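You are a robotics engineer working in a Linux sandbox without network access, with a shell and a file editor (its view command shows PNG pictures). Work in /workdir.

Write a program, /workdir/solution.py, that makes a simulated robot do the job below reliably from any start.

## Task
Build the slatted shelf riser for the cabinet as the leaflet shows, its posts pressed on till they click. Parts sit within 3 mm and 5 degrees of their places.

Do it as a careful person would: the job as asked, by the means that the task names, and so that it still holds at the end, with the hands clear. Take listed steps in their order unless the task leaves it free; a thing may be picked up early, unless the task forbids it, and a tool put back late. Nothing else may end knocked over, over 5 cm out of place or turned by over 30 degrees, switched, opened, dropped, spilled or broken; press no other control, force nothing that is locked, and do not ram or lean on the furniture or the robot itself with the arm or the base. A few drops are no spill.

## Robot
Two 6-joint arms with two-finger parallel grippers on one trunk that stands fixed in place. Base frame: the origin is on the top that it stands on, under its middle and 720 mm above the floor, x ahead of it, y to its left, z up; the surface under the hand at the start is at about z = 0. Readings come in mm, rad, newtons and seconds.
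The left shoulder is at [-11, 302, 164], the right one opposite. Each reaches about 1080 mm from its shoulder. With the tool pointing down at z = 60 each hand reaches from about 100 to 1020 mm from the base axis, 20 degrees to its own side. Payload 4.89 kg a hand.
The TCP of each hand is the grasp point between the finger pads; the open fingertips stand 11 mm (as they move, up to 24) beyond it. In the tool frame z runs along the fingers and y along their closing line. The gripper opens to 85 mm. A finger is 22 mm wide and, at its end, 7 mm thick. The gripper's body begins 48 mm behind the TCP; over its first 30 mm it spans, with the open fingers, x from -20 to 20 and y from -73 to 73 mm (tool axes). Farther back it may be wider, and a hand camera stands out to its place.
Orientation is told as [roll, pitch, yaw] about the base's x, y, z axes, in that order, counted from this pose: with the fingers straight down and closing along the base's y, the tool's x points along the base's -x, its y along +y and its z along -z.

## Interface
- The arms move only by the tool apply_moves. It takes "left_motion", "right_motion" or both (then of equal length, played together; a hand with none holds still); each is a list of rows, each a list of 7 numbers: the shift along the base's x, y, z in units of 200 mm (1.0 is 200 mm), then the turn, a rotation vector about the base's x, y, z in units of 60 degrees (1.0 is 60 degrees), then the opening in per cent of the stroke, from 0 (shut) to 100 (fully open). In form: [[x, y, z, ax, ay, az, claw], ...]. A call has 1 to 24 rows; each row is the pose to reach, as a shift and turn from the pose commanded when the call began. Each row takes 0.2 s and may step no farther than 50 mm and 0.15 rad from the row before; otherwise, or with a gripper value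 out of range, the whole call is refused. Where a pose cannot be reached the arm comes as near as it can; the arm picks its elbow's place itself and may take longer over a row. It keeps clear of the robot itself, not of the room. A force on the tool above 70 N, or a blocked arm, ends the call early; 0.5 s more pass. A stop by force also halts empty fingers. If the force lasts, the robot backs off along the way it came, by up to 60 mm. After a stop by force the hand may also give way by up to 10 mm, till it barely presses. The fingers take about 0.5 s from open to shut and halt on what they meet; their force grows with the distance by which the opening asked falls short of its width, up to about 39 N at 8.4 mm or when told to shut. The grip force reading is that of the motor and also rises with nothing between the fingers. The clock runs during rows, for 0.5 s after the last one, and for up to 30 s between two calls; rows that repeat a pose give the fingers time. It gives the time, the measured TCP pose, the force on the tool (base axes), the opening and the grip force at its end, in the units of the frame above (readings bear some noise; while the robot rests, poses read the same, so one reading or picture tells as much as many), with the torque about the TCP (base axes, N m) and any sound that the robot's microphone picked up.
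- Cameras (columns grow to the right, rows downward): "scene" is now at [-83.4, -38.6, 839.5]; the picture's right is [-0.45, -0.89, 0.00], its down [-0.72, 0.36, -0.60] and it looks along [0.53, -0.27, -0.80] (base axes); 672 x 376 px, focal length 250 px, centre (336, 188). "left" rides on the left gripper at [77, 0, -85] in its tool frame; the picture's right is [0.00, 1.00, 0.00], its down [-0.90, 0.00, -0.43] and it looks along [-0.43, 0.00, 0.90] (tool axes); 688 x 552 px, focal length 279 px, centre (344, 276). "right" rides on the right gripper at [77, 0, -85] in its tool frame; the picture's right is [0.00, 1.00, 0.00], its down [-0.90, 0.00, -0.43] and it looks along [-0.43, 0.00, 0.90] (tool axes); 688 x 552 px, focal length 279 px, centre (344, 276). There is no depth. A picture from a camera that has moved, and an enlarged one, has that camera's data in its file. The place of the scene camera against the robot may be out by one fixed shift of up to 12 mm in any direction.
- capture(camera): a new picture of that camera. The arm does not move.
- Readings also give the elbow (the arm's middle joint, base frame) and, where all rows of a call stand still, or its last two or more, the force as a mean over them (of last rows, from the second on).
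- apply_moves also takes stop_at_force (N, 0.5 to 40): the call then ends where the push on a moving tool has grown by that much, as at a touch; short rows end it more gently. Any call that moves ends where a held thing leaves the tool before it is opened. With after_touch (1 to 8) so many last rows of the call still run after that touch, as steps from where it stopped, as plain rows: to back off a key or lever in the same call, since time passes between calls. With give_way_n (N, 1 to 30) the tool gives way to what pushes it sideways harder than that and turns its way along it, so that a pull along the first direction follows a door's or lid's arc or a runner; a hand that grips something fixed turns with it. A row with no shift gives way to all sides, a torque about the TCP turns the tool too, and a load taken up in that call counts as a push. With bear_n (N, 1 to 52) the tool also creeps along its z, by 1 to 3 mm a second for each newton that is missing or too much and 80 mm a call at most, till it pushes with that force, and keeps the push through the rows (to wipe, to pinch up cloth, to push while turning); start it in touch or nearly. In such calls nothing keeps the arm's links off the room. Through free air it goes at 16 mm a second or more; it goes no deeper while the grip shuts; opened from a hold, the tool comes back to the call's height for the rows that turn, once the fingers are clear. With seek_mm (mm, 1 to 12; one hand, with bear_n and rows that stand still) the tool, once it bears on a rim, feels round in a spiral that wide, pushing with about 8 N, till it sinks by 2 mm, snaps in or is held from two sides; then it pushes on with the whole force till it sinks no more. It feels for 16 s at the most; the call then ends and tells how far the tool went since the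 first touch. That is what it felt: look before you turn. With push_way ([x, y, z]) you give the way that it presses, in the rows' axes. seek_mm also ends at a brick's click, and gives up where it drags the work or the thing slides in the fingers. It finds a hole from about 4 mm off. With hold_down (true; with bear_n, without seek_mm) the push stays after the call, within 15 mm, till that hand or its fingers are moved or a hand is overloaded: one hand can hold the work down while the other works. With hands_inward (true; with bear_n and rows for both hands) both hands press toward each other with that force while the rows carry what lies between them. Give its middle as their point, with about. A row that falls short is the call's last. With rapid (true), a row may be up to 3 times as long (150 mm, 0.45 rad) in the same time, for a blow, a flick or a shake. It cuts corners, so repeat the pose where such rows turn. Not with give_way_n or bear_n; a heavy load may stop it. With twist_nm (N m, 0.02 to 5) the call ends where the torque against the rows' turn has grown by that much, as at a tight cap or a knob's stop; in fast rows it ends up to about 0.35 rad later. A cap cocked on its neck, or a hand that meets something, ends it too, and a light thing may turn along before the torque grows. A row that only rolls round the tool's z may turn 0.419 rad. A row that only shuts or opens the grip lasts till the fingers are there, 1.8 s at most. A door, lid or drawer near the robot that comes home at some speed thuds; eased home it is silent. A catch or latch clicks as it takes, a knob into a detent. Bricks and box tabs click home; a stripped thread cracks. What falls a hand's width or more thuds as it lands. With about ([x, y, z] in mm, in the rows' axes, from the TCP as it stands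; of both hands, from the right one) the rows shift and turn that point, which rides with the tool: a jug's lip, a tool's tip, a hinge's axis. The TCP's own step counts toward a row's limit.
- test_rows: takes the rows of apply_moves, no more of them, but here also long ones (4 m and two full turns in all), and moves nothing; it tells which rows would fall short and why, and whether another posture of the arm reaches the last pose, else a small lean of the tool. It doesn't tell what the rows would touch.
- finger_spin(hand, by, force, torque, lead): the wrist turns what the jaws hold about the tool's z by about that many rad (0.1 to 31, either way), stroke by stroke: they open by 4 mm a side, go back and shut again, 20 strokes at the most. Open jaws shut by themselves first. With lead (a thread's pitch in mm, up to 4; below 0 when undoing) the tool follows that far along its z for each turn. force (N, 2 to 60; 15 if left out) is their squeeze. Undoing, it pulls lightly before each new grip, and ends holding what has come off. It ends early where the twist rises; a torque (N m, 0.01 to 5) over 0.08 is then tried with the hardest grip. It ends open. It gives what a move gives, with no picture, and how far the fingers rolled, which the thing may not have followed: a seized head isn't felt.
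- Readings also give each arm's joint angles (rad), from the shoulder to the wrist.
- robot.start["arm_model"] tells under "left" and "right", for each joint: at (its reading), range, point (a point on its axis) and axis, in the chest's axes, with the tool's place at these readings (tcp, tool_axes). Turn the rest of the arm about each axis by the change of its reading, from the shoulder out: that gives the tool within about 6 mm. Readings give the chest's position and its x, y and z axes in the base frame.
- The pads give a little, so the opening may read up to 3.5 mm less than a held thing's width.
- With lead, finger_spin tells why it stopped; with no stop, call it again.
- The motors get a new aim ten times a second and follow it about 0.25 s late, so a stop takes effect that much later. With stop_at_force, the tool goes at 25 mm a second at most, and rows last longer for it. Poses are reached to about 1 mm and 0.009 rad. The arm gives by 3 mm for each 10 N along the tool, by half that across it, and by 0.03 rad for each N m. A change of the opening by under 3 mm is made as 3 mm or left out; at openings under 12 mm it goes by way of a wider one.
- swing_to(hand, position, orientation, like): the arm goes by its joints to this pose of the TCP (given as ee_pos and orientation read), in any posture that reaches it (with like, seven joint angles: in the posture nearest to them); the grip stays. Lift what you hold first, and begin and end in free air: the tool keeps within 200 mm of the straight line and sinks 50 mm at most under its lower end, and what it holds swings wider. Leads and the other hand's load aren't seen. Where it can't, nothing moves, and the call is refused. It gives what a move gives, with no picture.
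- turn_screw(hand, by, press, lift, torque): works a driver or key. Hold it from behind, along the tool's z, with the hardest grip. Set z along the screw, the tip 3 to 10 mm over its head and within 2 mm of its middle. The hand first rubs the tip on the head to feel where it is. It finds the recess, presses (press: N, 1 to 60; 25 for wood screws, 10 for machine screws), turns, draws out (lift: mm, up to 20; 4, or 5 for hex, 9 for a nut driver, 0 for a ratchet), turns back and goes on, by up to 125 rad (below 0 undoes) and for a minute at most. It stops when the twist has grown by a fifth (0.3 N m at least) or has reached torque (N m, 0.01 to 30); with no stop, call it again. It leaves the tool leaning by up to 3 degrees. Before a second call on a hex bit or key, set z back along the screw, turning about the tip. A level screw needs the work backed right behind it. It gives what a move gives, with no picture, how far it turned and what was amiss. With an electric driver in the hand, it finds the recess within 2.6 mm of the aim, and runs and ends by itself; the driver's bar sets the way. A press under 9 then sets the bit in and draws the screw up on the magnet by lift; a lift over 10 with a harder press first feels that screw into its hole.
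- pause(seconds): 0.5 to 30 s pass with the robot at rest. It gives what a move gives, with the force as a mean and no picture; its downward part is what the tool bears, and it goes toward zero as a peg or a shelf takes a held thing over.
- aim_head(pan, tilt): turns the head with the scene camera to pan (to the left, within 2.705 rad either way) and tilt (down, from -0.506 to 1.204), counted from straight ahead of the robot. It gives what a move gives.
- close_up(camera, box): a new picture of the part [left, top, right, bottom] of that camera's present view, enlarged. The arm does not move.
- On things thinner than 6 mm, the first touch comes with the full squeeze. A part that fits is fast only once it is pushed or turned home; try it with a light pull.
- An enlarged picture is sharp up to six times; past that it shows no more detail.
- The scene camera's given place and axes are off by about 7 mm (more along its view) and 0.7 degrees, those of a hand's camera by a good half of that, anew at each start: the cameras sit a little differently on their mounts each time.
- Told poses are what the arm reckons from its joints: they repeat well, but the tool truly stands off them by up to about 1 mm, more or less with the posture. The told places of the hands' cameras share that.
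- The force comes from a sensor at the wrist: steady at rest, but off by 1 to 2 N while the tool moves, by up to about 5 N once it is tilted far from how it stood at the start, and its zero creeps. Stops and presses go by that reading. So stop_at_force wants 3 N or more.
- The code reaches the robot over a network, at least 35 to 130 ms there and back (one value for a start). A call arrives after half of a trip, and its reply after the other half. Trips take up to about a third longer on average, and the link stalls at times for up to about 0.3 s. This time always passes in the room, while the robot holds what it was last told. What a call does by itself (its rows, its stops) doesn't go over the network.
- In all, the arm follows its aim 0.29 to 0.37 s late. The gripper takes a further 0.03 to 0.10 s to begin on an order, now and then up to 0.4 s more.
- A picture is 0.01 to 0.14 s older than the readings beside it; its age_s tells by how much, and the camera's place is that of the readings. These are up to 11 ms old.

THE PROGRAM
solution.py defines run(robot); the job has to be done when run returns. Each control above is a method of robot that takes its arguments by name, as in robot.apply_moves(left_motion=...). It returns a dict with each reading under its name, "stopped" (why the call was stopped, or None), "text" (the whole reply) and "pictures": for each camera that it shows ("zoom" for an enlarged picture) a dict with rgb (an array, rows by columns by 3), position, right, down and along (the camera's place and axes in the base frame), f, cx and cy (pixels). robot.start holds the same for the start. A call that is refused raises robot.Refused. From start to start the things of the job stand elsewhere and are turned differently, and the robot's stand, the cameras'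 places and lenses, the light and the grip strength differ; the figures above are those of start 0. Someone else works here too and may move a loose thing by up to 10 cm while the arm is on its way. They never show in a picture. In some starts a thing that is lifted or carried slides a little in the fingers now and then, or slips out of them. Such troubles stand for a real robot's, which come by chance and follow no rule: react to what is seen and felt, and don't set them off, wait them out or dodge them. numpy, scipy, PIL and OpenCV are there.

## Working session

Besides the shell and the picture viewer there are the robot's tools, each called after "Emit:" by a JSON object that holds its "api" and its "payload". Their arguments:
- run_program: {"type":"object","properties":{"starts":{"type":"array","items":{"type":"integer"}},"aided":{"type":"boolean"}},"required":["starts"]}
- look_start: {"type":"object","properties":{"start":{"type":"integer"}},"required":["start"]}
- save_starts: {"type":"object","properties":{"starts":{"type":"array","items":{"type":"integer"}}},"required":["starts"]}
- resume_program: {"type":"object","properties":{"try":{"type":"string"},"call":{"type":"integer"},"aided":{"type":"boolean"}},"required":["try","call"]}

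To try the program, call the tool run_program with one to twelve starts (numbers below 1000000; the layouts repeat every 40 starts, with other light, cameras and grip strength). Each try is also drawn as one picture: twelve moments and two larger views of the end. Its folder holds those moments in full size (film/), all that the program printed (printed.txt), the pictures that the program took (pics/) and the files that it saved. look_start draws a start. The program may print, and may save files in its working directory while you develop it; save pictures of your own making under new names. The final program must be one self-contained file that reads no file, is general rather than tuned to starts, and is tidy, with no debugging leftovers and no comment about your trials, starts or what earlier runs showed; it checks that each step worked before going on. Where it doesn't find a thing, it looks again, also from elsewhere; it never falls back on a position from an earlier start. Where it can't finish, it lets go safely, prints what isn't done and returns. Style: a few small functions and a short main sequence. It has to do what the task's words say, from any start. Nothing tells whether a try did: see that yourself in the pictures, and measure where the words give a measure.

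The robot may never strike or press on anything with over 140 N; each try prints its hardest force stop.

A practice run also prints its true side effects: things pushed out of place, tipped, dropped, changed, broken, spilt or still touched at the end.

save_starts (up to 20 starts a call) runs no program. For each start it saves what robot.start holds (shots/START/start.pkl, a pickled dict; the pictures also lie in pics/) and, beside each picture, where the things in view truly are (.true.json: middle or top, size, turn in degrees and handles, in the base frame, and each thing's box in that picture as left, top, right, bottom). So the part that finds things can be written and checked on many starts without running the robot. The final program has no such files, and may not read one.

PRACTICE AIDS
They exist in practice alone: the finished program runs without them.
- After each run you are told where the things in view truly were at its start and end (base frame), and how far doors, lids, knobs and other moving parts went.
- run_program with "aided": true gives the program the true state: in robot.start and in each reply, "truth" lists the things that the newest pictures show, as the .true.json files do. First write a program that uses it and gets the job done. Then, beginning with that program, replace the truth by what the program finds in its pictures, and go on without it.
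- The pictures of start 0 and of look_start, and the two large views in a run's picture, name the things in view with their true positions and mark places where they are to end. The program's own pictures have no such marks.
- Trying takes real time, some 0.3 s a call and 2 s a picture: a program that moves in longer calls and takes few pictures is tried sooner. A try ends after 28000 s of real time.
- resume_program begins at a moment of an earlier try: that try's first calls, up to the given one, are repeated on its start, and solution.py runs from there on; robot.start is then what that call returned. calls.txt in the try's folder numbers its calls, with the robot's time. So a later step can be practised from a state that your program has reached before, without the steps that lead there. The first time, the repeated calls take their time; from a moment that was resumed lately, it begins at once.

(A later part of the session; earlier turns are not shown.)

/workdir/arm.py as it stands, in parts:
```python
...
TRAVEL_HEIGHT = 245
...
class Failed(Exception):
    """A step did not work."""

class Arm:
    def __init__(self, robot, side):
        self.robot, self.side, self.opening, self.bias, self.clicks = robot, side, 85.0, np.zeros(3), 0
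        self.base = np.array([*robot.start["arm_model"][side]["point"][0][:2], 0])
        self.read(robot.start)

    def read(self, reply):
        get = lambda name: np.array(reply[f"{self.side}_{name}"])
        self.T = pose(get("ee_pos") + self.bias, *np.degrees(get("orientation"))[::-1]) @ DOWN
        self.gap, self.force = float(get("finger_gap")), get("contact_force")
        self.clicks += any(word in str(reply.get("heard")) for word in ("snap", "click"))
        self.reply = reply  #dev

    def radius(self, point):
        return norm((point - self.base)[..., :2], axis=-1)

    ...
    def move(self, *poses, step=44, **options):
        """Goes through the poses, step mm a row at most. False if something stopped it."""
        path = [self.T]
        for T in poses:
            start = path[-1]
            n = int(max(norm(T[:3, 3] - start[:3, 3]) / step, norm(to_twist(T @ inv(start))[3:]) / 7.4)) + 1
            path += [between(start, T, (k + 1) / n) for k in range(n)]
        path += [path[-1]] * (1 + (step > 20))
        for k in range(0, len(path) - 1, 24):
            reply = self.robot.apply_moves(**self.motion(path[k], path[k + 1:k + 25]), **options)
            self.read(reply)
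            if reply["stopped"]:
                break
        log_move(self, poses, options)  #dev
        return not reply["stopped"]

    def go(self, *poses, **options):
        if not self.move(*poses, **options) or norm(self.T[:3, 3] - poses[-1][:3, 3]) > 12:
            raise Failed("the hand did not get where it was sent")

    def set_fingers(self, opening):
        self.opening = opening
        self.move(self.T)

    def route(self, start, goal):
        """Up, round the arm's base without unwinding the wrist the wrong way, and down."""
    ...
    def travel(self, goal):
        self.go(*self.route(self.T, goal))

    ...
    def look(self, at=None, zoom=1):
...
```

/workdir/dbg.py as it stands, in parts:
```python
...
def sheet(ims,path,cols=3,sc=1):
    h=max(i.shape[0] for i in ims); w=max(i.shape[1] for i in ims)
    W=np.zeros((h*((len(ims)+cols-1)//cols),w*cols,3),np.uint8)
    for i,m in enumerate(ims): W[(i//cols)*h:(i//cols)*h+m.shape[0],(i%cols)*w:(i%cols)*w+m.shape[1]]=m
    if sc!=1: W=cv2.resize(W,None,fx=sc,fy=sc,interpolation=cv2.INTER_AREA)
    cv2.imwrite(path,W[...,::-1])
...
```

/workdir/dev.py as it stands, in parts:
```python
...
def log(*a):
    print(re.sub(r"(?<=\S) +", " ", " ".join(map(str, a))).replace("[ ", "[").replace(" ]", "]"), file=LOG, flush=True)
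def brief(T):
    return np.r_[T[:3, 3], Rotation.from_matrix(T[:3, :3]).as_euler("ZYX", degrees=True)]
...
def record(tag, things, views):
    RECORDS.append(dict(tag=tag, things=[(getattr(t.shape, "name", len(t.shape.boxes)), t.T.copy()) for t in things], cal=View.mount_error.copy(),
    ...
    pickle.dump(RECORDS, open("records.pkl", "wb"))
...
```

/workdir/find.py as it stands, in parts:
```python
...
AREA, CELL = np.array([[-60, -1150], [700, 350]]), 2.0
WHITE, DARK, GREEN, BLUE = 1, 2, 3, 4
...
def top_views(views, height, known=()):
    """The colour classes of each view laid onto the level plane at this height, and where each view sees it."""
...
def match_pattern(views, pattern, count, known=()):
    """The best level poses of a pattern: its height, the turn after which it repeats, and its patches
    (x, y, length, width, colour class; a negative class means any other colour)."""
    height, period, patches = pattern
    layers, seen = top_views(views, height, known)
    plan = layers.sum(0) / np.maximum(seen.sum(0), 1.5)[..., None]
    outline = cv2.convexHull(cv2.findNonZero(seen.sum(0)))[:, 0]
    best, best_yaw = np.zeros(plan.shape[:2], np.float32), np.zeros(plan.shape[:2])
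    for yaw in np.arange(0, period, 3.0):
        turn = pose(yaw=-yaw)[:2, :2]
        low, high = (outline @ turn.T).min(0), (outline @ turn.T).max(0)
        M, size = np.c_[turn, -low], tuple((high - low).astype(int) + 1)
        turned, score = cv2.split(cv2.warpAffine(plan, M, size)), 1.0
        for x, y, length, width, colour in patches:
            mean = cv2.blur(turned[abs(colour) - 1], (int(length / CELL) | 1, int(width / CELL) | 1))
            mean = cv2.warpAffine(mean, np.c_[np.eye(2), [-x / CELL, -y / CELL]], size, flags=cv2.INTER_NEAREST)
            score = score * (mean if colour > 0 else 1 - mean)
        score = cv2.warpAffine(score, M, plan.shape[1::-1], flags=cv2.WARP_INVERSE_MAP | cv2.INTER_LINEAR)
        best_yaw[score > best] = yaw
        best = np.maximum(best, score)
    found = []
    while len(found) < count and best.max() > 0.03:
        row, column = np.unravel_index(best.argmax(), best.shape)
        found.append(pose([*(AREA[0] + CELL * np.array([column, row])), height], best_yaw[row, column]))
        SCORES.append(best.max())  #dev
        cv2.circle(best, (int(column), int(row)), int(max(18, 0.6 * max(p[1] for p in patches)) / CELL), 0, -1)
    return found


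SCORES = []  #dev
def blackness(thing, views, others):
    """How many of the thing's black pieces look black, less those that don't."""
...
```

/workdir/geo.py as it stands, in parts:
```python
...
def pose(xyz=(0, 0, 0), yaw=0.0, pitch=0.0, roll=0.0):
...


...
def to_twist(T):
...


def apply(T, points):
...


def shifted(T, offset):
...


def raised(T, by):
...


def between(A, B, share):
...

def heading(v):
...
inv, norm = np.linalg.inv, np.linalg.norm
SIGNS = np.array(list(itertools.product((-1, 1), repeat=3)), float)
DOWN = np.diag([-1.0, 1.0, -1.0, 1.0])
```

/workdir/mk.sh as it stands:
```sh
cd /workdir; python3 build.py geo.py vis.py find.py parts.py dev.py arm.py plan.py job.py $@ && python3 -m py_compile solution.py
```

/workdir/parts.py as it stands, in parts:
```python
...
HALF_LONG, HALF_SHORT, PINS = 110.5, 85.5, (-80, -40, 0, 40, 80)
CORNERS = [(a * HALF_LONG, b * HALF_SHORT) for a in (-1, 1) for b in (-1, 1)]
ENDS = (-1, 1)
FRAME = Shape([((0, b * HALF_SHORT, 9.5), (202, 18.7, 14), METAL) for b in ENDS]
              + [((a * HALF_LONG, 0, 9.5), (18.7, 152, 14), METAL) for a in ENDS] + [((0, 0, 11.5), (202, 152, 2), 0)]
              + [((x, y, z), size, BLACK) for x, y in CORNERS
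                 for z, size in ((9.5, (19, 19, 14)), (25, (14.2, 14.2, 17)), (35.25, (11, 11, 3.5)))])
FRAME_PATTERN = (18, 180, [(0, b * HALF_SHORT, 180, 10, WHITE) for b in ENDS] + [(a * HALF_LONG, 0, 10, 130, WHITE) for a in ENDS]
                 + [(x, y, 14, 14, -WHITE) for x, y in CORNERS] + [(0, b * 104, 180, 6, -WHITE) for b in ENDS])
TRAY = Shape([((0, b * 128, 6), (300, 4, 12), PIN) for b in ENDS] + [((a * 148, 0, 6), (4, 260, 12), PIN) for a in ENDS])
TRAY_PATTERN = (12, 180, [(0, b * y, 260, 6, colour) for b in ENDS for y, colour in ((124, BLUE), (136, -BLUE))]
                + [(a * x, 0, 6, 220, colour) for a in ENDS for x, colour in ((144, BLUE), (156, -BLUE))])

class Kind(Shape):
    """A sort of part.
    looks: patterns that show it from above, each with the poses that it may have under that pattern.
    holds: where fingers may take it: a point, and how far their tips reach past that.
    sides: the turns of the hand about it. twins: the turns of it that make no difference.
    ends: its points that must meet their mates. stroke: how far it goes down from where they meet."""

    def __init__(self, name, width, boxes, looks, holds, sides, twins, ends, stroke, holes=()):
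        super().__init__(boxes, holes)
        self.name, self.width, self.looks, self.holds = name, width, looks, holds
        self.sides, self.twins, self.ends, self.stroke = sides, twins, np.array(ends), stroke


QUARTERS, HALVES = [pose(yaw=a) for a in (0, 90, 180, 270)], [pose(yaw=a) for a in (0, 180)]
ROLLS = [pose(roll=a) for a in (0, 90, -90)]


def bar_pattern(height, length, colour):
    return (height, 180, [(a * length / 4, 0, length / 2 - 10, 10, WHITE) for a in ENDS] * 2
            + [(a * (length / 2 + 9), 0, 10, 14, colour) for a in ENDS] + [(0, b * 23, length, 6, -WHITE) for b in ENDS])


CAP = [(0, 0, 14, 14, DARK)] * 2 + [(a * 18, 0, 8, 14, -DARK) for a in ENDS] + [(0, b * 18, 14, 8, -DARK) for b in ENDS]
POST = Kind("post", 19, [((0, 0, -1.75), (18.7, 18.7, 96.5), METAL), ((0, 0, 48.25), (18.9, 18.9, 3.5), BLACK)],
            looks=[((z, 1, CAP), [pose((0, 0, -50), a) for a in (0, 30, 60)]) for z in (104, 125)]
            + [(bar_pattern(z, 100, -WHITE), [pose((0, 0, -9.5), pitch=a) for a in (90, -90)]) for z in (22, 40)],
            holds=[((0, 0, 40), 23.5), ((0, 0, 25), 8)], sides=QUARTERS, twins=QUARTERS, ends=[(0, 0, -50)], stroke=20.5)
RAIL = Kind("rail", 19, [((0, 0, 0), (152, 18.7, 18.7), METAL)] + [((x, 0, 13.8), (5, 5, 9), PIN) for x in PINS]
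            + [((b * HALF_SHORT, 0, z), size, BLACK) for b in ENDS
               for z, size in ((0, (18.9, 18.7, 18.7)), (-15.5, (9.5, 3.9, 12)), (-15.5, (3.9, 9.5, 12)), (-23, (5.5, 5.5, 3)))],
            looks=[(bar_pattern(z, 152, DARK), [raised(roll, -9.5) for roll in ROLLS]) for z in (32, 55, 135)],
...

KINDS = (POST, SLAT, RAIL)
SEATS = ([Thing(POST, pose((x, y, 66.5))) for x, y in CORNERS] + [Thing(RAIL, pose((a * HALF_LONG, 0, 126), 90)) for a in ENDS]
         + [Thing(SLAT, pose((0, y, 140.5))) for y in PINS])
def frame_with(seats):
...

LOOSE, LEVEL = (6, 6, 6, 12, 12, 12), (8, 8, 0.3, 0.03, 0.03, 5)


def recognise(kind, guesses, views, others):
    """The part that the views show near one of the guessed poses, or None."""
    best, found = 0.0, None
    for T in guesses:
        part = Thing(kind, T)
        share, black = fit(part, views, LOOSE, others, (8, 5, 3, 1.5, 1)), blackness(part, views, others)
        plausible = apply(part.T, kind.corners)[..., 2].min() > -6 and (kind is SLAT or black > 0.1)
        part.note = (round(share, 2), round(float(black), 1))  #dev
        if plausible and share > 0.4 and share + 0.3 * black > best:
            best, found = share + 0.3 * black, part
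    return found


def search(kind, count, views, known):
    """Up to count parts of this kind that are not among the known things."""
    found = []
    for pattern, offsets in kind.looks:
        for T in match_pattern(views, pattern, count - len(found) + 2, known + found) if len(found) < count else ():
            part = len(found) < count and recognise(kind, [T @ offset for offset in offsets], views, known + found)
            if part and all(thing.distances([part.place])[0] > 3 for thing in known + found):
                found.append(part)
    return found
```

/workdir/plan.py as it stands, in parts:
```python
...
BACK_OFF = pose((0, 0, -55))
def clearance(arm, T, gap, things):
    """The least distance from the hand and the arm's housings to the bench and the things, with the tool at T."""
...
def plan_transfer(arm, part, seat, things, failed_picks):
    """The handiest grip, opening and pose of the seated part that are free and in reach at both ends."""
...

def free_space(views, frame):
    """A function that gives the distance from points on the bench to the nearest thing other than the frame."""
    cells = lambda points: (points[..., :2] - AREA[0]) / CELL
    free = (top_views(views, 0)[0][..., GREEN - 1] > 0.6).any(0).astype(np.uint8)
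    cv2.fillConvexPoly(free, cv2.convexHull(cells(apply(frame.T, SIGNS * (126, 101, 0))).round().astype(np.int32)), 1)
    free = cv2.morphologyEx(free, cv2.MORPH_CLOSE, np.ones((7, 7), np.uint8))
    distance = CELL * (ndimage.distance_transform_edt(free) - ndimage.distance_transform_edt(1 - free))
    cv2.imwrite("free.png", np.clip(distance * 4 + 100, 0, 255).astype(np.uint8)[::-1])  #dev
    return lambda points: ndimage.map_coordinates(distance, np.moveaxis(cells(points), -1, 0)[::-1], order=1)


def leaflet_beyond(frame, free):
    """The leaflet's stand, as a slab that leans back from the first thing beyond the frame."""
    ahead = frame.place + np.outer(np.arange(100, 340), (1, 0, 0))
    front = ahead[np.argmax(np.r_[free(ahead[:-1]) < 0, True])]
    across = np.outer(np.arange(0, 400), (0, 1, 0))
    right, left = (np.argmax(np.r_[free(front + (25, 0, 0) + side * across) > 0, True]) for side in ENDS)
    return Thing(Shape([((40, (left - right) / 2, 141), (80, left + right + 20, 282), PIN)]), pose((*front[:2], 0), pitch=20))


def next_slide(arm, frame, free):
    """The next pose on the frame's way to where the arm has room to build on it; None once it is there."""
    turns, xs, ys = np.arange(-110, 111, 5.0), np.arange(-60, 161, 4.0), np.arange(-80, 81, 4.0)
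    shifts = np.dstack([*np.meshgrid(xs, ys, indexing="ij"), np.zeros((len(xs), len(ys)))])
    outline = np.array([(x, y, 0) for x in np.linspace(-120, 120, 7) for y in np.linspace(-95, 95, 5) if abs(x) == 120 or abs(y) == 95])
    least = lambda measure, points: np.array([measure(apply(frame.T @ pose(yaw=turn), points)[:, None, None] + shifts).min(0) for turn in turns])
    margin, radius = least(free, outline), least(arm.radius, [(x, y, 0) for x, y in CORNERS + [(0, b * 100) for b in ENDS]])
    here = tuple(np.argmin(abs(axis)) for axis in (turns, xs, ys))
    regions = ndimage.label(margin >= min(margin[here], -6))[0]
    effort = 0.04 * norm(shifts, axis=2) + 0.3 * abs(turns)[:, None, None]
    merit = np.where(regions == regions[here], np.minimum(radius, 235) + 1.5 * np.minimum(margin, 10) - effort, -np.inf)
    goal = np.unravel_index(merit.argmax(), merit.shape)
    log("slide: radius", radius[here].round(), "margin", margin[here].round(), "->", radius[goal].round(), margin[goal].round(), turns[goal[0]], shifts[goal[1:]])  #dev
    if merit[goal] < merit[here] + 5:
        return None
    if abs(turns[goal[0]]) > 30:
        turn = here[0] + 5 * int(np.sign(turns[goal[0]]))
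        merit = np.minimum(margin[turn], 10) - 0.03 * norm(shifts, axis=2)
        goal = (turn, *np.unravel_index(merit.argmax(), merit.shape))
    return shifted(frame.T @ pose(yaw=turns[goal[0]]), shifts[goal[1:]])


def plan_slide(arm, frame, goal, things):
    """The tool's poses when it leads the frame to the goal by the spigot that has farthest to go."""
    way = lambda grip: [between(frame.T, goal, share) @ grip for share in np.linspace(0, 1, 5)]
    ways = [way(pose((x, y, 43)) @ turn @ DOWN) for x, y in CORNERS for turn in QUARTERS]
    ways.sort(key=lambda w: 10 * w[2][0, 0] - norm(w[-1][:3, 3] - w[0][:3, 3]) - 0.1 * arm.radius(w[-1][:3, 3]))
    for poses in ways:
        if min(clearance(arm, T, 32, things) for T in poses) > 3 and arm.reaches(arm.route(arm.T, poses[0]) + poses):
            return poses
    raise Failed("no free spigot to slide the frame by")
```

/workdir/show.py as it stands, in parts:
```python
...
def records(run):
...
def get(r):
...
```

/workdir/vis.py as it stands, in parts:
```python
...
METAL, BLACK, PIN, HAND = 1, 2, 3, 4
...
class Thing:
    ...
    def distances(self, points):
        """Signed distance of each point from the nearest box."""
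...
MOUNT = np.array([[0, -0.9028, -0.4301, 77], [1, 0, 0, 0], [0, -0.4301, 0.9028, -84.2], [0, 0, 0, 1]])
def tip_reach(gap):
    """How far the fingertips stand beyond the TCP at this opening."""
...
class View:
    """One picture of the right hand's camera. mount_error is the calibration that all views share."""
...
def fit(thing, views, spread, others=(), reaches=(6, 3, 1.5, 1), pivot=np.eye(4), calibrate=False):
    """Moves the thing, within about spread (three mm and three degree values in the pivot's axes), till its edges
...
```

```bash
cd /workdir; mkdir -p old/v13; cp geo.py vis.py find.py parts.py arm.py plan.py job.py old/v13/; python3 - <<'E'
import re
def sub(f,a,b,n=1):
    s=open(f).read(); assert s.count(a)>=1,(f,a); open(f,'w').write(s.replace(a,b) if n==0 else s.replace(a,b,n))

# ---- find.py: Ground
sub('find.py','''SCORES = []  #dev
def blackness''','''class Ground:
    """A map of the bench top: where it ends, and where nothing but the frame lies on it."""

    def __init__(self, views, frame_corners):
        free = (top_views(views, 0)[0][..., GREEN - 1] > 0.6).any(0).astype(np.uint8)
        cv2.fillConvexPoly(free, cv2.convexHull(self.cells(frame_corners).round().astype(np.int32)), 1)
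        free = cv2.morphologyEx(free, cv2.MORPH_CLOSE, np.ones((7, 7), np.uint8))
        self.distance = CELL * (ndimage.distance_transform_edt(free) - ndimage.distance_transform_edt(1 - free))
        self.outline = cv2.convexHull(cv2.findNonZero((self.distance > 25).astype(np.uint8)))
        cv2.imwrite("free.png", np.clip(self.distance * 4 + 100, 0, 255).astype(np.uint8)[::-1])  #dev

    @staticmethod
    def cells(points):
        return (points[..., :2] - AREA[0]) / CELL

    def margin(self, points):
        """The distance from each point to the nearest thing."""
        return ndimage.map_coordinates(self.distance, np.moveaxis(self.cells(points), -1, 0)[::-1], order=1)

    def bears(self, point):
        return CELL * cv2.pointPolygonTest(self.outline, self.cells(point).tolist(), True) > -35


def blackness''')
sub('find.py','''        SCORES.append(best.max())  #dev
''','')

# ---- parts.py
s=open('parts.py').read()
a=s.index('class Kind(Shape):'); b=s.index('KINDS = (POST')
s=s[:a]+'''class Kind(Shape):
    """A sort of part.
    holds: where fingers may take it: a point, and how far their tips reach past that.
    sides: the turns of the hand about it. twins: the turns of it that make no difference.
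    sway: by how many degrees it commonly swings between the pads.
    ends: its points that must meet their mates. stroke: how far it goes down from where they meet."""

    def __init__(self, name, width, boxes, holds, sides, twins, sway, ends, stroke, holes=()):
        super().__init__(boxes, holes)
        self.name, self.width, self.holds, self.sides, self.twins = name, width, holds, sides, twins
        self.sway, self.ends, self.stroke = sway, np.array(ends), stroke


QUARTERS, HALVES = [pose(yaw=a) for a in (0, 90, 180, 270)], [pose(yaw=a) for a in (0, 180)]
ROLLS = [pose(roll=a) for a in (0, 90, -90)]

POST = Kind("post", 19, [((0, 0, -1.75), (18.7, 18.7, 96.5), METAL), ((0, 0, 48.25), (18.9, 18.9, 3.5), BLACK)],
            holds=[((0, 0, 40), 23.5), ((0, 0, 25), 8)], sides=QUARTERS, twins=QUARTERS, sway=0.5, ends=[(0, 0, -50)], stroke=20.5)
RAIL = Kind("rail", 19, [((0, 0, 0), (152, 18.7, 18.7), METAL)] + [((x, 0, 13.8), (5, 5, 9), PIN) for x in PINS]
            + [((b * HALF_SHORT, 0, z), size, BLACK) for b in ENDS
               for z, size in ((0, (18.9, 18.7, 18.7)), (-15.5, (9.5, 3.9, 12)), (-15.5, (3.9, 9.5, 12)), (-23, (5.5, 5.5, 3)))],
            holds=[((x, 0, 0), depth) for depth in (8, 2) for x in (20, -20, 60, -60)],
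            sides=[roll @ half for roll in ROLLS for half in HALVES], twins=HALVES,
            sway=3, ends=[(b * HALF_SHORT, 0, -24) for b in ENDS], stroke=15)
SLAT = Kind("slat", 22, [((0, 0, 0), (240, 22, 10), METAL)], holes=[(np.array([a * HALF_LONG, 0, 5]), 3.5) for a in ENDS],
            holds=[((x, 0, 0), depth) for depth in (9, 3.5) for x in (15, -15, 45, -45)],
            sides=HALVES, twins=HALVES, sway=1, ends=[(a * HALF_LONG, 0, -5) for a in ENDS], stroke=9)

'''+s[b:]
s=s.replace('KINDS = (POST, SLAT, RAIL)\n','')
s=s.replace('''LOOSE, LEVEL = (6, 6, 6, 12, 12, 12), (8, 8, 0.3, 0.03, 0.03, 5)
''','''def bar_pattern(height, length, colour):
    return (height, 180, [(a * length / 4, 0, length / 2 - 10, 10, WHITE) for a in ENDS] * 2
            + [(a * (length / 2 + 9), 0, 10, 14, colour) for a in ENDS] + [(0, b * 23, length, 6, -WHITE) for b in ENDS])


# What shows a part from above, and the poses that it may have under that pattern.
CAP = [(0, 0, 14, 14, DARK)] * 2 + [(a * 18, 0, 8, 14, -DARK) for a in ENDS] + [(0, b * 18, 14, 8, -DARK) for b in ENDS]
LOOKS = ([(POST, (z, 1, CAP), [pose((0, 0, -50), a) for a in (0, 30, 60)]) for z in (104, 125)]
         + [(SLAT, bar_pattern(z, 240, -WHITE), [pose((0, 0, -5))]) for z in (24, 45, 150, 80)]
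         + [(RAIL, bar_pattern(z, 152, DARK), [raised(roll, -9.5) for roll in ROLLS]) for z in (32, 55, 135)]
         + [(POST, bar_pattern(z, 100, -WHITE), [pose((0, 0, -9.5), pitch=a) for a in (90, -90)]) for z in (22, 40)])
LOOSE, LEVEL = (6, 6, 6, 12, 12, 12), (8, 8, 0.3, 0.03, 0.03, 5)
''')
a=s.index('def search(')
s=s[:a]+'''def search(wanted, views, known, ground):
    """Finds parts of the wanted kinds, one for each entry at most, that are not among the known things."""
    found, wanted = [], list(wanted)
    for kind, pattern, offsets in LOOKS:
        for T in match_pattern(views, pattern, wanted.count(kind) + 3, known + found) if kind in wanted else ():
            if kind in wanted and ground.bears(T[:3, 3]):
                part = recognise(kind, [T @ offset for offset in offsets], views, known + found)
                if part and all(thing.distances([part.place])[0] > 3 for thing in known + found):
                    found.append(part)
                    wanted.remove(kind)
    return found


def off_seat(part, target):
    """How far the part's ends are from their places: sideways, and the higher one upward."""
    offsets = apply(part.T, part.shape.ends) - apply(target, part.shape.ends)
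    return norm(offsets[:, :2], axis=1).max(), offsets[:, 2].max()


def sits_on(part, target):
    return any(max(np.abs(off_seat(part, target @ twin))) < 3 for twin in part.shape.twins) and part.T[2, 2] > 0.99
'''
open('parts.py','w').write(s)

# ---- plan.py
s=open('plan.py').read()
a=s.index('def free_space'); b=s.index('def leaflet_beyond')
s=s[:a]+s[b:]
s=s.replace('def leaflet_beyond(frame, free):','def leaflet_beyond(frame, ground):').replace('free(ahead[:-1])','ground.margin(ahead[:-1])').replace('free(front +','ground.margin(front +')
s=s.replace('def next_slide(arm, frame, free):','def next_slide(arm, frame, ground):').replace('least(free, outline)','least(ground.margin, outline)')
s=s.replace('merit[here] + 5','merit[here] + 8')
a=s.index('def plan_slide')
s=s[:a]+'''def plan_slide(arm, frame, goal, things):
    """The tool's poses when it leads the frame to the goal by the corner that has farthest to go."""
    tops = [(x, y, 106 if frame.distances([apply(frame.T, (x, y, 100))])[0] < 0 else 43) for x, y in CORNERS]
    way = lambda grip: [between(frame.T, goal, share) @ grip for share in np.linspace(0, 1, 5)]
    ways = [way(pose(top) @ turn @ DOWN) for top in tops for turn in QUARTERS]
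    ways.sort(key=lambda w: 10 * w[2][0, 0] - norm(w[-1][:3, 3] - w[0][:3, 3]) - 0.1 * arm.radius(w[-1][:3, 3]))
    for poses in ways:
        if min(clearance(arm, T, 32, things) for T in poses) > 3 and arm.reaches(arm.route(arm.T, poses[0]) + poses):
            return poses
    raise Failed("there is no free corner to slide the frame by")
'''
open('plan.py','w').write(s)

# ---- arm.py
sub('arm.py','''        path = [self.T]
        for T in poses:
            start = path[-1]
            n = int(max(norm(T[:3, 3] - start[:3, 3]) / step, norm(to_twist(T @ inv(start))[3:]) / 7.4)) + 1
            path += [between(start, T, (k + 1) / n) for k in range(n)]
        path += [path[-1]] * (1 + (step > 20))
''','''        path = steps([self.T, *poses], step)
        path += [path[-1]] * (1 + (step > 20))
''')
sub('arm.py','''class Arm:
''','''def steps(poses, step):
    """The way through the poses, cut into steps of so many mm and 7.4 degrees at most."""
    path = [poses[0]]
    for start, end in zip(poses, poses[1:]):
        n = int(max(norm(end[:3, 3] - start[:3, 3]) / step, norm(to_twist(end @ inv(start))[3:]) / 7.4)) + 1
        path += [between(start, end, (k + 1) / n) for k in range(n)]
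    return path


class Arm:
''')
E
cat > job.py <<'E'
from plan import *

# ---------------------------------------------------------------- keeping track of the bench

SURVEY = [(340, -850), (340, -640), (340, -430), (340, -200)]
WIDER_SURVEY = [(200, -900), (460, -760), (460, -450), (440, -150), (300, 20), (200, -60)]
SURE, PLAUSIBLE = 0.5, 0.3  # shares of a thing's edges that the pictures must show


class Bench:
    """What is known of the things on the bench, and the looks that keep it up to date."""

    def __init__(self, arm):
        self.arm, self.frame, self.leaflet, self.ground, self.held = arm, None, None, None, None
        self.trays, self.loose, self.built, self.failed_picks = [], [], [], []

    def things(self, without=None):
        return [thing for thing in (self.frame, self.leaflet, *self.trays, *self.loose) if thing is not without]

    def parts(self, kind):
        return [part for part in self.loose if part.shape is kind]

    def open_seats(self, kind):
        """The seats still to fill: far ones first, and last the ones that the arm's shoulder passes."""
        seats = [seat for seat in SEATS if seat.shape is kind and seat not in self.built]
        return sorted(seats, key=lambda seat: apply(self.frame.T, seat.place) @ (-1, 0.3, 0))

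    def set_built(self, seats):
        self.built, self.frame.shape = seats, frame_with(seats)

    def views_from(self, poses):
        views = []
        for T in poses:
            if self.arm.reaches(self.arm.route(self.arm.T, T)):
                self.arm.travel(T)
                views.append(self.arm.look())
        if not views:
            raise Failed("there is no place to look from")
        return views

    def overview(self, spots):
        spots = sorted(spots, key=lambda spot: spot[1], reverse=bool(self.arm.T[1, 3] > -520))
        return self.views_from([pose((x, y, 320), pitch=8) @ DOWN for x, y in spots])

    def views_over(self, place, stances=((0, -50), (0, 50))):
        """Pictures from above a place, each with its turn of the hand and its shift to the side."""
        spot = place + (25, 0, 0) - self.arm.base
        x, y, _ = self.arm.base + spot * max(1, 270 / norm(spot[:2]))
        poses = [pose((x, y + side, max(place[2] + 180, TRAVEL_HEIGHT)), yaw) @ DOWN for yaw, side in stances]
        return self.views_from(sorted(poses, key=lambda T: round(norm(T[:3, 3] - self.arm.T[:3, 3]))))

    def find_frame(self, views):
        """Fits the frame, with what is built on it, first where it was and then wherever the views show its bars."""
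        best, found = PLAUSIBLE, None
        for T in frame_guesses(views, self.frame):
            frame = Thing(frame_with(self.built), level(T))
            share = fit(frame, views, LEVEL, self.loose, (8, 5, 3, 1.5, 1), calibrate=not self.ground)
            log("frame", round(share, 2), brief(frame.T))  #dev
            record("frame", [frame], views)  #dev
            if share > best:
                best, found = share, frame
            if share > SURE:
                break
        if not found:
            raise Failed("the frame is not in sight")
        self.frame = found

    def find_parts(self, views, doubted):
        """Measures the doubted parts again and looks for those that are not accounted for."""
        for part in list(doubted):
            self.loose.remove(part)
            self.loose += filter(None, [recognise(part.shape, [part.T], views, self.things())])
        wanted = [kind for kind in (POST, RAIL, SLAT) for _ in range(len(self.open_seats(kind)) - len(self.parts(kind)))]
        self.loose += search(wanted, views, self.things(), self.ground)
        log("loose", *[f"{p.shape.name}{brief(p.T).round().astype(int).tolist()}{p.note}".replace(" ", "") for p in self.loose[-1 if len(doubted) == 1 else 0:]])  #dev
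        record("loose", self.loose, views)  #dev

    def calibrate(self, views):
        """Finds how the camera sits on the hand, from more views of the frame with the hand turned three ways."""
        place = self.frame.place.copy()
        turned = self.views_over(place, ((90, 0), (0, 0), (-90, 0)))
        self.find_frame(turned)
        if norm(self.frame.place - place) > 18:
            raise Failed("the frame has moved")
        self.find_frame(views + turned)
        log("mount", to_twist(View.mount_error))  #dev
        return turned

    def survey(self, spots=SURVEY):
        """Looks the whole bench over."""
        self.arm.opening = 85
        views = self.overview(spots)
        try:
            self.find_frame(views)
        except Failed:
            views += self.overview(WIDER_SURVEY)
            self.find_frame(views)
        views += [] if self.ground else self.calibrate(views)
        self.ground = Ground(views, apply(self.frame.T, SIGNS * (126, 101, 0)))
        self.leaflet = self.leaflet or leaflet_beyond(self.frame, self.ground)
        self.trays = [Thing(TRAY, level(T)) for T in match_pattern(views, TRAY_PATTERN, 2)]
        log("fixed", [brief(t.T)[[0, 1, 3]].round() for t in [self.leaflet] + self.trays], self.leaflet.shape.half)  #dev
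        self.find_parts(views, self.loose)


def level(T):
    return pose((*T[:2, 3], 0), heading(T[:3, 0]))


def frame_guesses(views, last):
    if last:
        yield last.T
    for T in match_pattern(views, FRAME_PATTERN, 2):
        yield max((T @ turn for turn in HALVES), key=lambda guess: guess[:3, 0] @ (last.T if last else T)[:3, 0])


# ---------------------------------------------------------------- getting ready


def park(arm):
    arm.go(raised(arm.T, 350 - arm.T[2, 3]), pose(arm.base + (360, -120, 350)) @ DOWN)


def slide_frame(bench, goal):
    """Takes the frame by a corner and leads it toward the goal, as long as it goes lightly."""
    arm, frame = bench.arm, bench.frame
    poses = plan_slide(arm, frame, goal, bench.things(without=frame))
    arm.opening = 32
    arm.travel(poses[0] @ BACK_OFF)
    if fit(Thing(frame.shape, frame.T), [arm.look()], (1, 1, 1, 0.1, 0.1, 0.3), bench.loose, (3, 1.5)) < PLAUSIBLE:
        raise Failed("the frame has moved")
    if not arm.move(poses[0], step=10, stop_at_force=6):
        raise Failed("something is in the fingers' way to the frame")
    arm.set_fingers(0)
    if not 12 < arm.gap < 22:
        raise Failed("the fingers did not shut on the frame")
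    for T in steps([poses[0], poses[-1]] if norm(poses[-1] - poses[0]) < 30 else poses, 10)[1:]:
        if not arm.move(T, step=4) or norm(arm.force[:2]) > 15:
            break
    frame.T = arm.T @ inv(poses[0]) @ frame.T
    arm.set_fingers(32)
    bench.find_frame(bench.views_over(frame.place))


def make_room(bench):
    """Slides the frame out of the sweep of the arm's shoulder."""
    for _ in range(14):
        goal = next_slide(bench.arm, bench.frame, bench.ground)
        if goal is None:
            break
        slide_frame(bench, goal)
    if bench.arm.radius(apply(bench.frame.T, [seat.place for seat in SEATS])).min() < 150:
        raise Failed("the frame lies too near the arm to build on")


# ---------------------------------------------------------------- putting one part in its place


def choose(bench, seat):
    """A loose part for the seat, with the plan to move it. A part that lies askew is first measured from close by."""
    arm, kind = bench.arm, seat.shape
    for spots in (None, SURVEY, SURVEY + WIDER_SURVEY):
        if spots:
            bench.survey(spots)
        for part in sorted(bench.parts(kind), key=lambda p: arm.radius(p.place) - 500 * p.T[2, 2] - 10 * p.place[2]):
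            if kind is RAIL or bench.failed_picks or part.T[2, 2] < 0.99:
                known = list(bench.loose)
                bench.find_parts(bench.views_over(part.place), [part])
                part = next((p for p in bench.parts(kind) if p not in known), None)
            plan = part and plan_transfer(arm, part, bench.frame.T @ seat.T, bench.things(without=part), bench.failed_picks)
            if plan:
                return part, *plan
    raise Failed(f"there is no {kind.name} that the hand can take")


def take(bench, part, grip, opening):
    """Grips the part and lifts it."""
    arm, name = bench.arm, part.shape.name
    arm.opening = opening
    arm.travel(part.T @ grip @ BACK_OFF)
    bench.failed_picks.append(part.T @ grip)
    axes = inv(part.T) @ pose((part.T @ grip)[:3, 3], heading((part.T @ grip)[:3, 1]) - 90)
    before = part.T  #dev
    views = [arm.look()]
    share = fit(part, views, (3, 3, 0.2, 0.5, 0.2, 3), bench.things(without=part), (5, 3, 1.5, 1), pivot=axes)
    log("take", round(share, 2), part.shares, to_twist(inv(before) @ part.T))  #dev
    record("take", [part], views)  #dev
    if share < PLAUSIBLE:
        raise Failed(f"the {name} is no longer where it was")
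    arm.move(part.T @ grip @ pose((0, 0, -45)), part.T @ grip, step=8, stop_at_force=6)
    if norm(arm.T[:3, 3] - (part.T @ grip)[:3, 3]) > 6:
        raise Failed(f"something is in the fingers' way to the {name}")
    arm.set_fingers(0)
    if abs(arm.gap - part.shape.width) > 3:
        raise Failed(f"the fingers did not shut on the {name}")
    bench.loose.remove(part)
    bench.held = Held(part, grip @ pose((inv(part.T @ grip) @ arm.T)[:3, 3] * (1, 0, 1)))
    arm.go(raised(arm.T, 20), step=8)


class Held:
    """A part in the hand: its kind, where it was taken from, and the tool's pose on it."""

    def __init__(self, part, grip):
        self.kind, self.home, self.grip = part.shape, part.T, grip

    def thing(self, arm):
        return Thing(self.kind, arm.T @ inv(self.grip))


def measure_in_hand(bench, views):
    """Finds out how the held part sits between the pads: about as it was gripped, or else slid or swung."""
    arm, held, best = bench.arm, bench.held, (0.0, None)
    sway = held.kind.sway
    for spread, reaches in (((0.2 + sway / 4, 0.4, 0.4 + sway / 4, 0.3, sway, 0.3), (1.5 + sway, 2, 1)),
                            ((4, 0.4, 6, 0.3, 10, 0.3), (12, 8, 5, 3, 1.5, 1))):
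        part = held.thing(arm)
        share = fit(part, views, spread, [bench.frame], reaches, pivot=held.grip)
        log("in hand", round(share, 2), part.shares, to_twist(inv(arm.T) @ part.T @ held.grip))  #dev
        record("hand", [part], views)  #dev
        if share > best[0] + 0.12:
            best = share, inv(part.T) @ arm.T
    if abs(arm.gap - held.kind.width) > 3 or best[0] < PLAUSIBLE:
        raise Failed(f"the {held.kind.name} is not in the hand as it should be")
    held.grip = best[1]


def look_at_seat(bench, seat):
    """Measures the held part and the frame under it in the same pictures."""
    arm, kind = bench.arm, bench.held.kind
    nearest = min(apply(bench.frame.T @ seat, kind.ends), key=lambda end: norm(end - (arm.T @ MOUNT)[:3, 3]))
    views = [arm.look(), arm.look(nearest + (0, 0, kind.stroke + 8), 2.5)]
    measure_in_hand(bench, views)
    frame = Thing(bench.frame.shape, level(bench.frame.T))
    share = fit(frame, views, (3, 3, 0.3, 0.03, 0.03, 0.5), [bench.held.thing(arm), *bench.loose], (5, 3, 1.5, 1))
    log("frame near", round(share, 2), to_twist(frame.T @ inv(bench.frame.T))[3:], (frame.T @ seat - bench.frame.T @ seat)[:3, 3], frame.T[2, 3].round(2))  #dev
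    record("near", [frame], views)  #dev
    if share < PLAUSIBLE:
        raise Failed("the frame has moved")
    bench.frame = frame


def line_up(bench, goal):
    arm, held = bench.arm, bench.held
    for _ in range(6):
        arm.go(goal @ held.grip, step=15)
        if off_seat(held.thing(arm), goal)[0] < 0.75:
            break
    log("lined up", _, np.round(off_seat(held.thing(arm), goal), 2))  #dev


def press(arm, limit, tare):
    """Pushes straight down, harder step by step, till it clicks or the force passes the limit; then eases off."""
    clicks = arm.clicks
    for _ in range(12):
        if arm.clicks > clicks or arm.force[2] - tare > limit or not arm.move(raised(arm.T, -3), step=1.5):
            break
    arm.move(raised(arm.T, 0.33 * max(arm.force[2] - tare, 0)), step=4)


def insert(bench, seat):
    """Puts the held part on its seat, which is given in the frame's axes, and lets go of it."""
    arm, held, kind, clicks = bench.arm, bench.held, bench.held.kind, bench.arm.clicks
    miss = lambda: off_seat(held.thing(arm), bench.frame.T @ seat)
    hover = lambda: raised(bench.frame.T @ seat @ held.grip, kind.stroke + 16)
    arm.travel(hover())
    for nudge in ((0, 0), (0, 0), (1.3, 0), (-1.3, 0), (0, 1.3), (0, -1.3)):
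        look_at_seat(bench, seat)
        line_up(bench, shifted(bench.frame.T @ seat, (*nudge, kind.stroke + 4)))
        tare = arm.force[2]
        arm.move(raised(arm.T, -miss()[1] - 3), step=3, stop_at_force=6)
        log("lowered", np.round(miss(), 2))  #dev
        if miss()[1] < kind.stroke - 1.5:
            press(arm, 26 if kind is POST else 6, tare)
            log("pressed", arm.clicks, np.round(miss(), 2))  #dev
            if arm.clicks == clicks:
                look_at_seat(bench, seat)
                log("seen", np.round(miss(), 2))  #dev
            if arm.clicks > clicks or max(np.abs(miss())) < 4:
                arm.set_fingers(kind.width + 8)
                bench.held = None
                return arm.go(arm.T @ BACK_OFF, step=20)
        arm.go(raised(arm.T, max(kind.stroke + 12 - miss()[1], 12)), hover(), step=8)
    raise Failed(f"the {kind.name} does not go onto its seat")


def press_home(bench, seat):
    """Presses on a post's cap with the shut fingertips, which can push harder than the pads can hold."""
    arm, top = bench.arm, apply(bench.frame.T, seat.place + (0, 0, 50))
    poses = [pose(top + (0, 0, 30), pitch=lean) @ DOWN @ pose((0, 0, -tip_reach(0))) for lean in (0, 10, 20)]
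    arm.opening = 0
    arm.travel(next((T for T in poses if arm.reaches([T, raised(T, -35)])), poses[-1]))
    tare = arm.force[2]
    if not arm.move(raised(arm.T, -36), step=4, stop_at_force=6):
        press(arm, 52, tare)
    arm.go(raised(arm.T, 40))


def fill(bench, seat):
    """Gets a part onto the seat, unless one is there already, and a post pressed on till it clicks."""
    arm, clicks = bench.arm, bench.arm.clicks
    there = [part for part in bench.parts(seat.shape) if sits_on(part, bench.frame.T @ seat.T)]
    if there:
        bench.loose.remove(there[0])
    else:
        part, grip, opening, target = choose(bench, seat)
        take(bench, part, grip, opening)
        clicks = arm.clicks
        insert(bench, inv(bench.frame.T) @ target)
    bench.set_built(bench.built + [seat])
    bench.failed_picks.clear()
    for _ in range(2):
        if seat.shape is POST and arm.clicks == clicks:
            press_home(bench, seat)
    if seat.shape is POST and arm.clicks == clicks:
        print("No click was heard from one post, though it was pressed as hard as is safe.")


def let_go(bench):
    """Sets a held part back where it came from, frees the fingers and lifts the hand."""
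    arm, held = bench.arm, bench.held
    bench.held = None
    if held and abs(arm.gap - held.kind.width) < 3:
        arm.move(*arm.route(arm.T, raised(held.home @ held.grip, 30)))
        arm.move(raised(arm.T, -34), step=4, stop_at_force=5)
    arm.set_fingers(min(max(arm.gap + 10, arm.opening), 85) if arm.opening == 0 else arm.opening)
    arm.move(arm.T @ BACK_OFF, raised(arm.T @ BACK_OFF, max(TRAVEL_HEIGHT - 55 - arm.T[2, 3], 0)), step=20)


def check(bench):
    """Looks the work over; a seat whose part does not sit right counts as open again."""
    bench.arm.opening = 85
    newest = bench.built[-1]
    views = bench.views_over(bench.frame.place + (0, 0, newest.place[2]))
    bench.find_frame(views)
    for seat in [seat for seat in bench.built if seat.shape is newest.shape]:
        rest = [other for other in bench.built if other is not seat]
        part = Thing(seat.shape, bench.frame.T @ seat.T)
        share = fit(part, views, (2, 2, 2, 1, 2, 2), [Thing(frame_with(rest), bench.frame.T)], (5, 3, 1.5, 1))
        log("check", round(share, 2), part.shares, np.round(off_seat(part, bench.frame.T @ seat.T), 1), to_twist(inv(bench.frame.T @ seat.T) @ part.T).round(1))  #dev
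        record("check", [part], views)  #dev
        if share < PLAUSIBLE or not sits_on(part, bench.frame.T @ seat.T):
            bench.set_built(rest)


def build(bench, kind):
    """One step of the leaflet: fills all seats of this kind, and begins anew from a fresh look where that fails."""
    for attempt in range(8):
        try:
            if attempt or not bench.ground:
                bench.survey()
            if kind is POST and (attempt or not bench.built):
                make_room(bench)
            for seat in bench.open_seats(kind):
                log("=====", seat.shape.name, apply(bench.frame.T, seat.place))  #dev
                fill(bench, seat)
            check(bench)
            if not bench.open_seats(kind):
                return
        except Failed as trouble:
            print(f"Looking again: {trouble}.")
            log("FAILED", trouble)  #dev
            let_go(bench)
    raise Failed(f"the {kind.name}s could not all be put on")


def run(robot):
    bench = Bench(Arm(robot, "right"))
    try:
        park(Arm(robot, "left"))
        for kind in (POST, RAIL, SLAT):
            build(bench, kind)
        print("The riser is built.")
    except (Failed, robot.Refused) as trouble:
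        let_go(bench)
        left = [seat.shape.name for seat in SEATS if seat not in bench.built]
        print(f"Not finished: {trouble}. Still to put on: {', '.join(left)}.")
E
sed -i 's/if kind is POST and (attempt or not bench.built):/if kind is POST:/' job.py
sh mk.sh; cat t_find.py
```

```text
import pickle,time
from dbg import *
from parts import *
import find
ims=[]
for s in (2,7,16,18):
    o=pickle.load(open(f'runs/007_start{s}/survey.pkl','rb'))
    V=[View(c['pictures']['right'],85) for _,c in o]
    tr={(t['name'],tuple(t['centre'])):t for _,c in o for t in c['truth']}
    print('==',s,[brief(v.tool@DOWN).round() for v in V] if s==2 else '')
    View.mount_error=np.eye(4)
    def err(name,p):
        L=[t for t in tr.values() if t['name']==name]; C=np.array([t['centre'] for t in L]); i=norm(C[:,:2]-p.place[:2],axis=1).argmin()
        return (p.place-C[i]).round(1),L[i]['tilt']
    t0=time.time()
    F=Thing(FRAME,match_pattern(V,FRAME_PATTERN,1)[0]); F.T[2,3]=0
    print('frame',find.SCORES[-1],fit(F,V,LEVEL,calibrate=True,reaches=(10,6,4,3,2)),err('riser frame',F),to_twist(View.mount_error))
    trays=[Thing(TRAY,raised(T,-12)) for T in match_pattern(V,TRAY_PATTERN,2)]
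    for t in trays: e=err('parts tray',t); print('tray',np.round(find.SCORES[-2:],2),e,fit(t,V,LEVEL),err('parts tray',t))
    known=[F]; parts=[]
    for kind,name,n in ((POST,'corner post',4),(SLAT,'slat',5),(RAIL,'side rail',2)):
        find.SCORES.clear(); t1=time.time()
        f=search(kind,n,V,known+parts); parts+=f
        print(name,round(time.time()-t1,1),np.round(find.SCORES,2))
        for p in f: print('   ',p.note,*err(name,p),brief(p.T)[3:].round())
    ims+=[draw(v,[F]+trays+parts,wire=True) for v in V[1:3]]
sheet(ims,'/tmp/m.png',4,0.6)
```

```bash
cd /workdir; sed -i 's/steps(\[poses\[0\], poses\[-1\]\] if norm(poses\[-1\] - poses\[0\]) < 30 else poses, 10)/steps(poses, 10)/' job.py; sh mk.sh; cat > /tmp/t2.py <<'E'
import sys,time; sys.path.insert(0,'/workdir')
from show import *
import os; os.chdir('/workdir')
R=records('013_start16')
_,vs=get(R[3]); fr=Thing(FRAME,R[2]['things'][0][1].copy())
print(fit(fr,vs,LEVEL,(),(8,5,3,1.5,1),calibrate=True),brief(fr.T),to_twist(View.mount_error)); cal=View.mount_error.copy()
os.chdir('/tmp'); g=Ground(vs,apply(fr.T,SIGNS*(126,101,0))); os.chdir('/workdir')
t=time.time(); f=search([POST]*4+[RAIL]*2+[SLAT]*5,vs,[fr],g); print(time.time()-t)
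for p in f: print(p.shape.name,brief(p.T).round(1),p.note)
th,vs=get(R[36]); View.mount_error=cal
F=Thing(frame_with(SEATS[:5]),th[0].T); print(brief(F.T@SEATS[4].T))
print(fit(F,vs,LEVEL,(),(8,5,3,1.5,1)),F.shares,brief(F.T))
th,vs=get(R[35]); View.mount_error=cal
print(fit(th[0],vs,(3,3,1,1,1,3),(),(5,3,1.5,1)),th[0].shares)
R=records('013_start18'); i=[k for k,r in enumerate(R) if r['tag']=='loose' and len(r['pics'])==4][2]
th,vs=get(R[i]); fr=get(R[i-1])[0][0]
os.chdir('/tmp'); g=Ground(vs,apply(fr.T,SIGNS*(126,101,0))); os.chdir('/workdir')
t=time.time(); f=search([POST]+[RAIL]*2+[SLAT]*5,vs,[fr],g); print(time.time()-t)
for p in f: print(p.shape.name,brief(p.T).round(1),p.note)
E
python3 /tmp/t2.py
```

```text
0.7783251231527094 [ 336.57 -496.91    0.12   87.19   -0.02   -0.01] [ 2.38  4.32  7.78  0.39 -0.18  0.41]
6.211198091506958
post [ 278.1 -753.7   52.5   -0.6   -0.4    0.2] (0.57, 0.6)
post [ 379.2 -696.3   52.5   89.2   -0.2    0. ] (0.74, 0.7)
post [ 377.9 -756.2   52.5   88.4   -0.2   -0.1] (0.71, 0.6)
post [ 279.3 -693.8   52.7   88.1   -0.1    0. ] (0.81, 0.7)
slat [ 326.6 -128.4   18.6   -1.4   -0.1    3. ] (0.94, 0.0)
slat [ 325.4 -175.5   18.9   -1.4   -0.     3.2] (0.91, 0.0)
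slat [ 323.5 -269.3   19.    -1.3    0.1    3.1] (0.89, 0.0)
slat [ 322.4 -316.4   19.1   -1.3    0.1    2.1] (0.86, 0.0)
slat [ 324.6 -222.3   18.8   -1.2    0.2    3.2] (0.82, 0.0)
rail [ 326.1 -820.3   30.1   -1.6    0.1   -1.3] (0.81, 1.6)
rail [ 363.1 -899.9   23.8  147.9    3.2   58.2] (0.6, 1.8)
[ 386.36 -629.02  125.48 -177.26    0.      0.01]
0.7827298050139275 [(560, 715), (1414, 1741)] [ 380.82 -519.34   -0.29   92.07   -0.01    0.01]
0.7032967032967034 [(79, 83), (62, 88)]
8.281654834747314
slat [ 273.4 -122.4   18.8    6.    -0.1    2.5] (0.97, 0.0)
slat [268.4 -75.7  18.9   6.1   0.    1.9] (0.84, 0.0)
slat [ 278.4 -169.4   19.2    6.    -0.1    1.3] (0.98, 0.0)
slat [ 288.3 -262.8   19.1    6.    -0.     0.8] (0.84, 0.0)
slat [ 283.4 -216.    19.1    6.    -0.1    1.5] (0.78, 0.0)
rail [ 253.4 -889.8   27.1  121.8   -2.7    3.8] (0.72, 1.2)
rail [ 278.8 -781.6   30.5   -2.1    0.    -0.2] (0.79, 1.5)
```

```bash
cd /workdir; cat > /tmp/t3.py <<'E'
import sys,time; sys.path.insert(0,'/workdir')
from show import *
R=records('013_start18'); i=[k for k,r in enumerate(R) if r['tag']=='loose' and len(r['pics'])==4][2]
th,vs=get(R[i]); fr=get(R[i-1])[0][0]
known=[t for t in th if t.shape is not POST]+[fr]
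for kind,pat,offs in LOOKS[-2:]:
    for T in match_pattern(vs,pat,4,known):
        print(brief(T).round())
        for o in offs:
            p=Thing(POST,T@o); print('   ',fit(p,vs,LOOSE,known,(8,5,3,1.5,1)),p.shares,blackness(p,vs,known),p.place)
L,S=top_views(vs,22,known); plan=L.sum(0)/np.maximum(S.sum(0),1.5)[...,None]
a=(plan[100:300,80:280,:3]*255).astype(np.uint8)
sheet([vs[0].rgb.astype(np.uint8),vs[1].rgb.astype(np.uint8),cv2.resize(a,None,fx=2.7,fy=2.7)],'/tmp/o.png',3,0.7)
E
python3 /tmp/t3.py
```

```text
[ 272. -736.   22.   18.    0.    0.]
    0.5254237288135594 [(29, 56), (214, 271)] -0.47373226 [ 274.41 -734.15   12.6 ]
    0.7301587301587301 [(44, 60), (221, 276)] -0.03581 [ 270.84 -735.22   12.61]
[ 464. -512.   22.   72.    0.    0.]
    0.423728813559322 [(15, 29), (98, 233)] -0.070809215 [ 464.08 -505.01   16.32]
    0.41509433962264153 [(20, 50), (124, 272)] -0.8125 [ 464.1  -506.74   16.7 ]
[678. -58.  22.  90.   0.   0.]
    0.27205882352941174 [(2, 10), (35, 133)] -0.09375 [683.72 -61.49  13.18]
    0.2222222222222222 [(4, 24), (36, 150)] -0.21875 [683.8  -60.72  13.04]
[ 254. -740.   22.    3.    0.    0.]
    0.13559322033898305 [(6, 56), (132, 274)] -0.6875 [ 250.14 -741.37   12.67]
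    0.109375 [(5, 61), (141, 281)] -0.34375 [ 253.51 -740.43   12.6 ]
[ 272. -732.   40.   18.    0.    0.]
    0.3076923076923077 [(10, 36), (112, 247)] -0.5829629 [ 273.67 -732.82   30.99]
    0.4588235294117647 [(20, 40), (115, 252)] -0.18605515 [ 270.65 -733.72   31.03]
[ 458. -516.   40.   69.    0.    0.]
    0.3602941176470588 [(20, 40), (96, 269)] -0.125 [ 453.62 -508.11   40.82]
    0.24489795918367346 [(10, 46), (118, 256)] -0.8125 [ 452.17 -510.04   42.89]
[ 458. -360.   40.  108.    0.    0.]
    0.23529411764705882 [(2, 14), (96, 201)] -0.4375 [ 457.58 -368.21   28.21]
    0.29545454545454547 [(11, 41), (97, 222)] -0.70265305 [ 453.67 -356.75   31.62]
[658. 110.  40.  84.   0.   0.]
    0.21739130434782608 [(3, 20), (24, 95)] 0.0 [663.78 103.95  20.64]
    0.1111111111111111 [(0, 15), (24, 89)] 0.0 [660.12 103.71  21.21]
```

View /tmp/o.png

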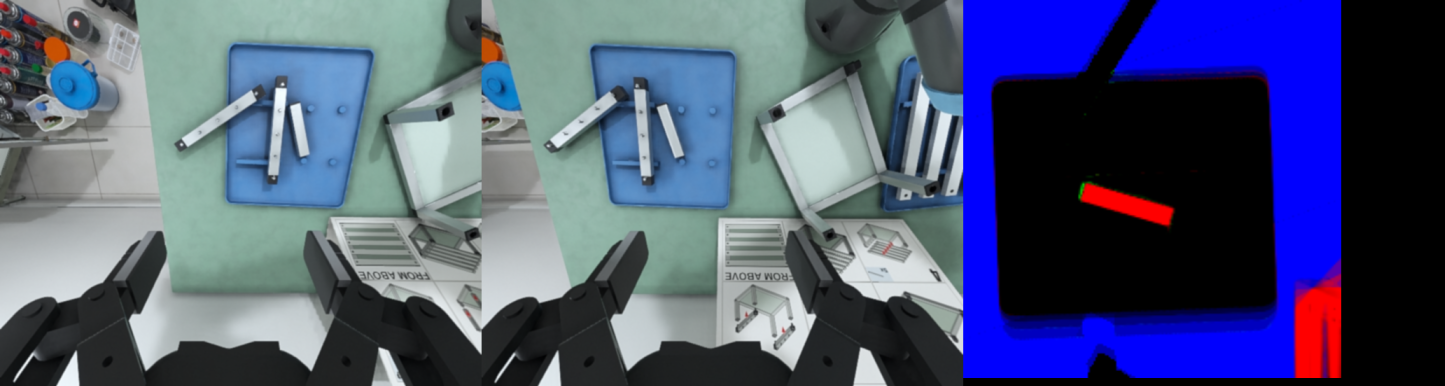

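```bash
cd /workdir; python3 - <<'E'
s=open('parts.py').read()
s=s.replace("    best, found = 0.0, None\n","    best, found = 0.55, None\n")
s=s.replace("""        plausible = apply(part.T, kind.corners)[..., 2].min() > -6 and (kind is SLAT or black > 0.1)
""","")
s=s.replace("if plausible and share > 0.4 and share + 0.3 * black > best:","if share > 0.4 and share + 0.3 * black > best and apply(part.T, kind.corners)[..., 2].min() > -6:")
open('parts.py','w').write(s)
E
sh mk.sh; python3 /tmp/t2.py | tail -10
```

```text
0.7032967032967034 [(79, 83), (62, 88)]
5.622649192810059
slat [ 273.4 -122.4   18.8    6.    -0.1    2.5] (0.97, 0.0)
slat [268.4 -75.7  18.9   6.1   0.    1.9] (0.84, 0.0)
slat [ 278.4 -169.4   19.2    6.    -0.1    1.3] (0.98, 0.0)
slat [ 288.3 -262.8   19.1    6.    -0.     0.8] (0.84, 0.0)
slat [ 283.4 -216.    19.1    6.    -0.1    1.5] (0.78, 0.0)
rail [ 253.4 -889.8   27.1  121.8   -2.7    3.8] (0.72, 1.2)
rail [ 278.8 -781.6   30.5   -2.1    0.    -0.2] (0.79, 1.5)
post [ 270.8 -735.2   12.6  118.2  -89.6 -101.8] (0.73, -0.0)
```

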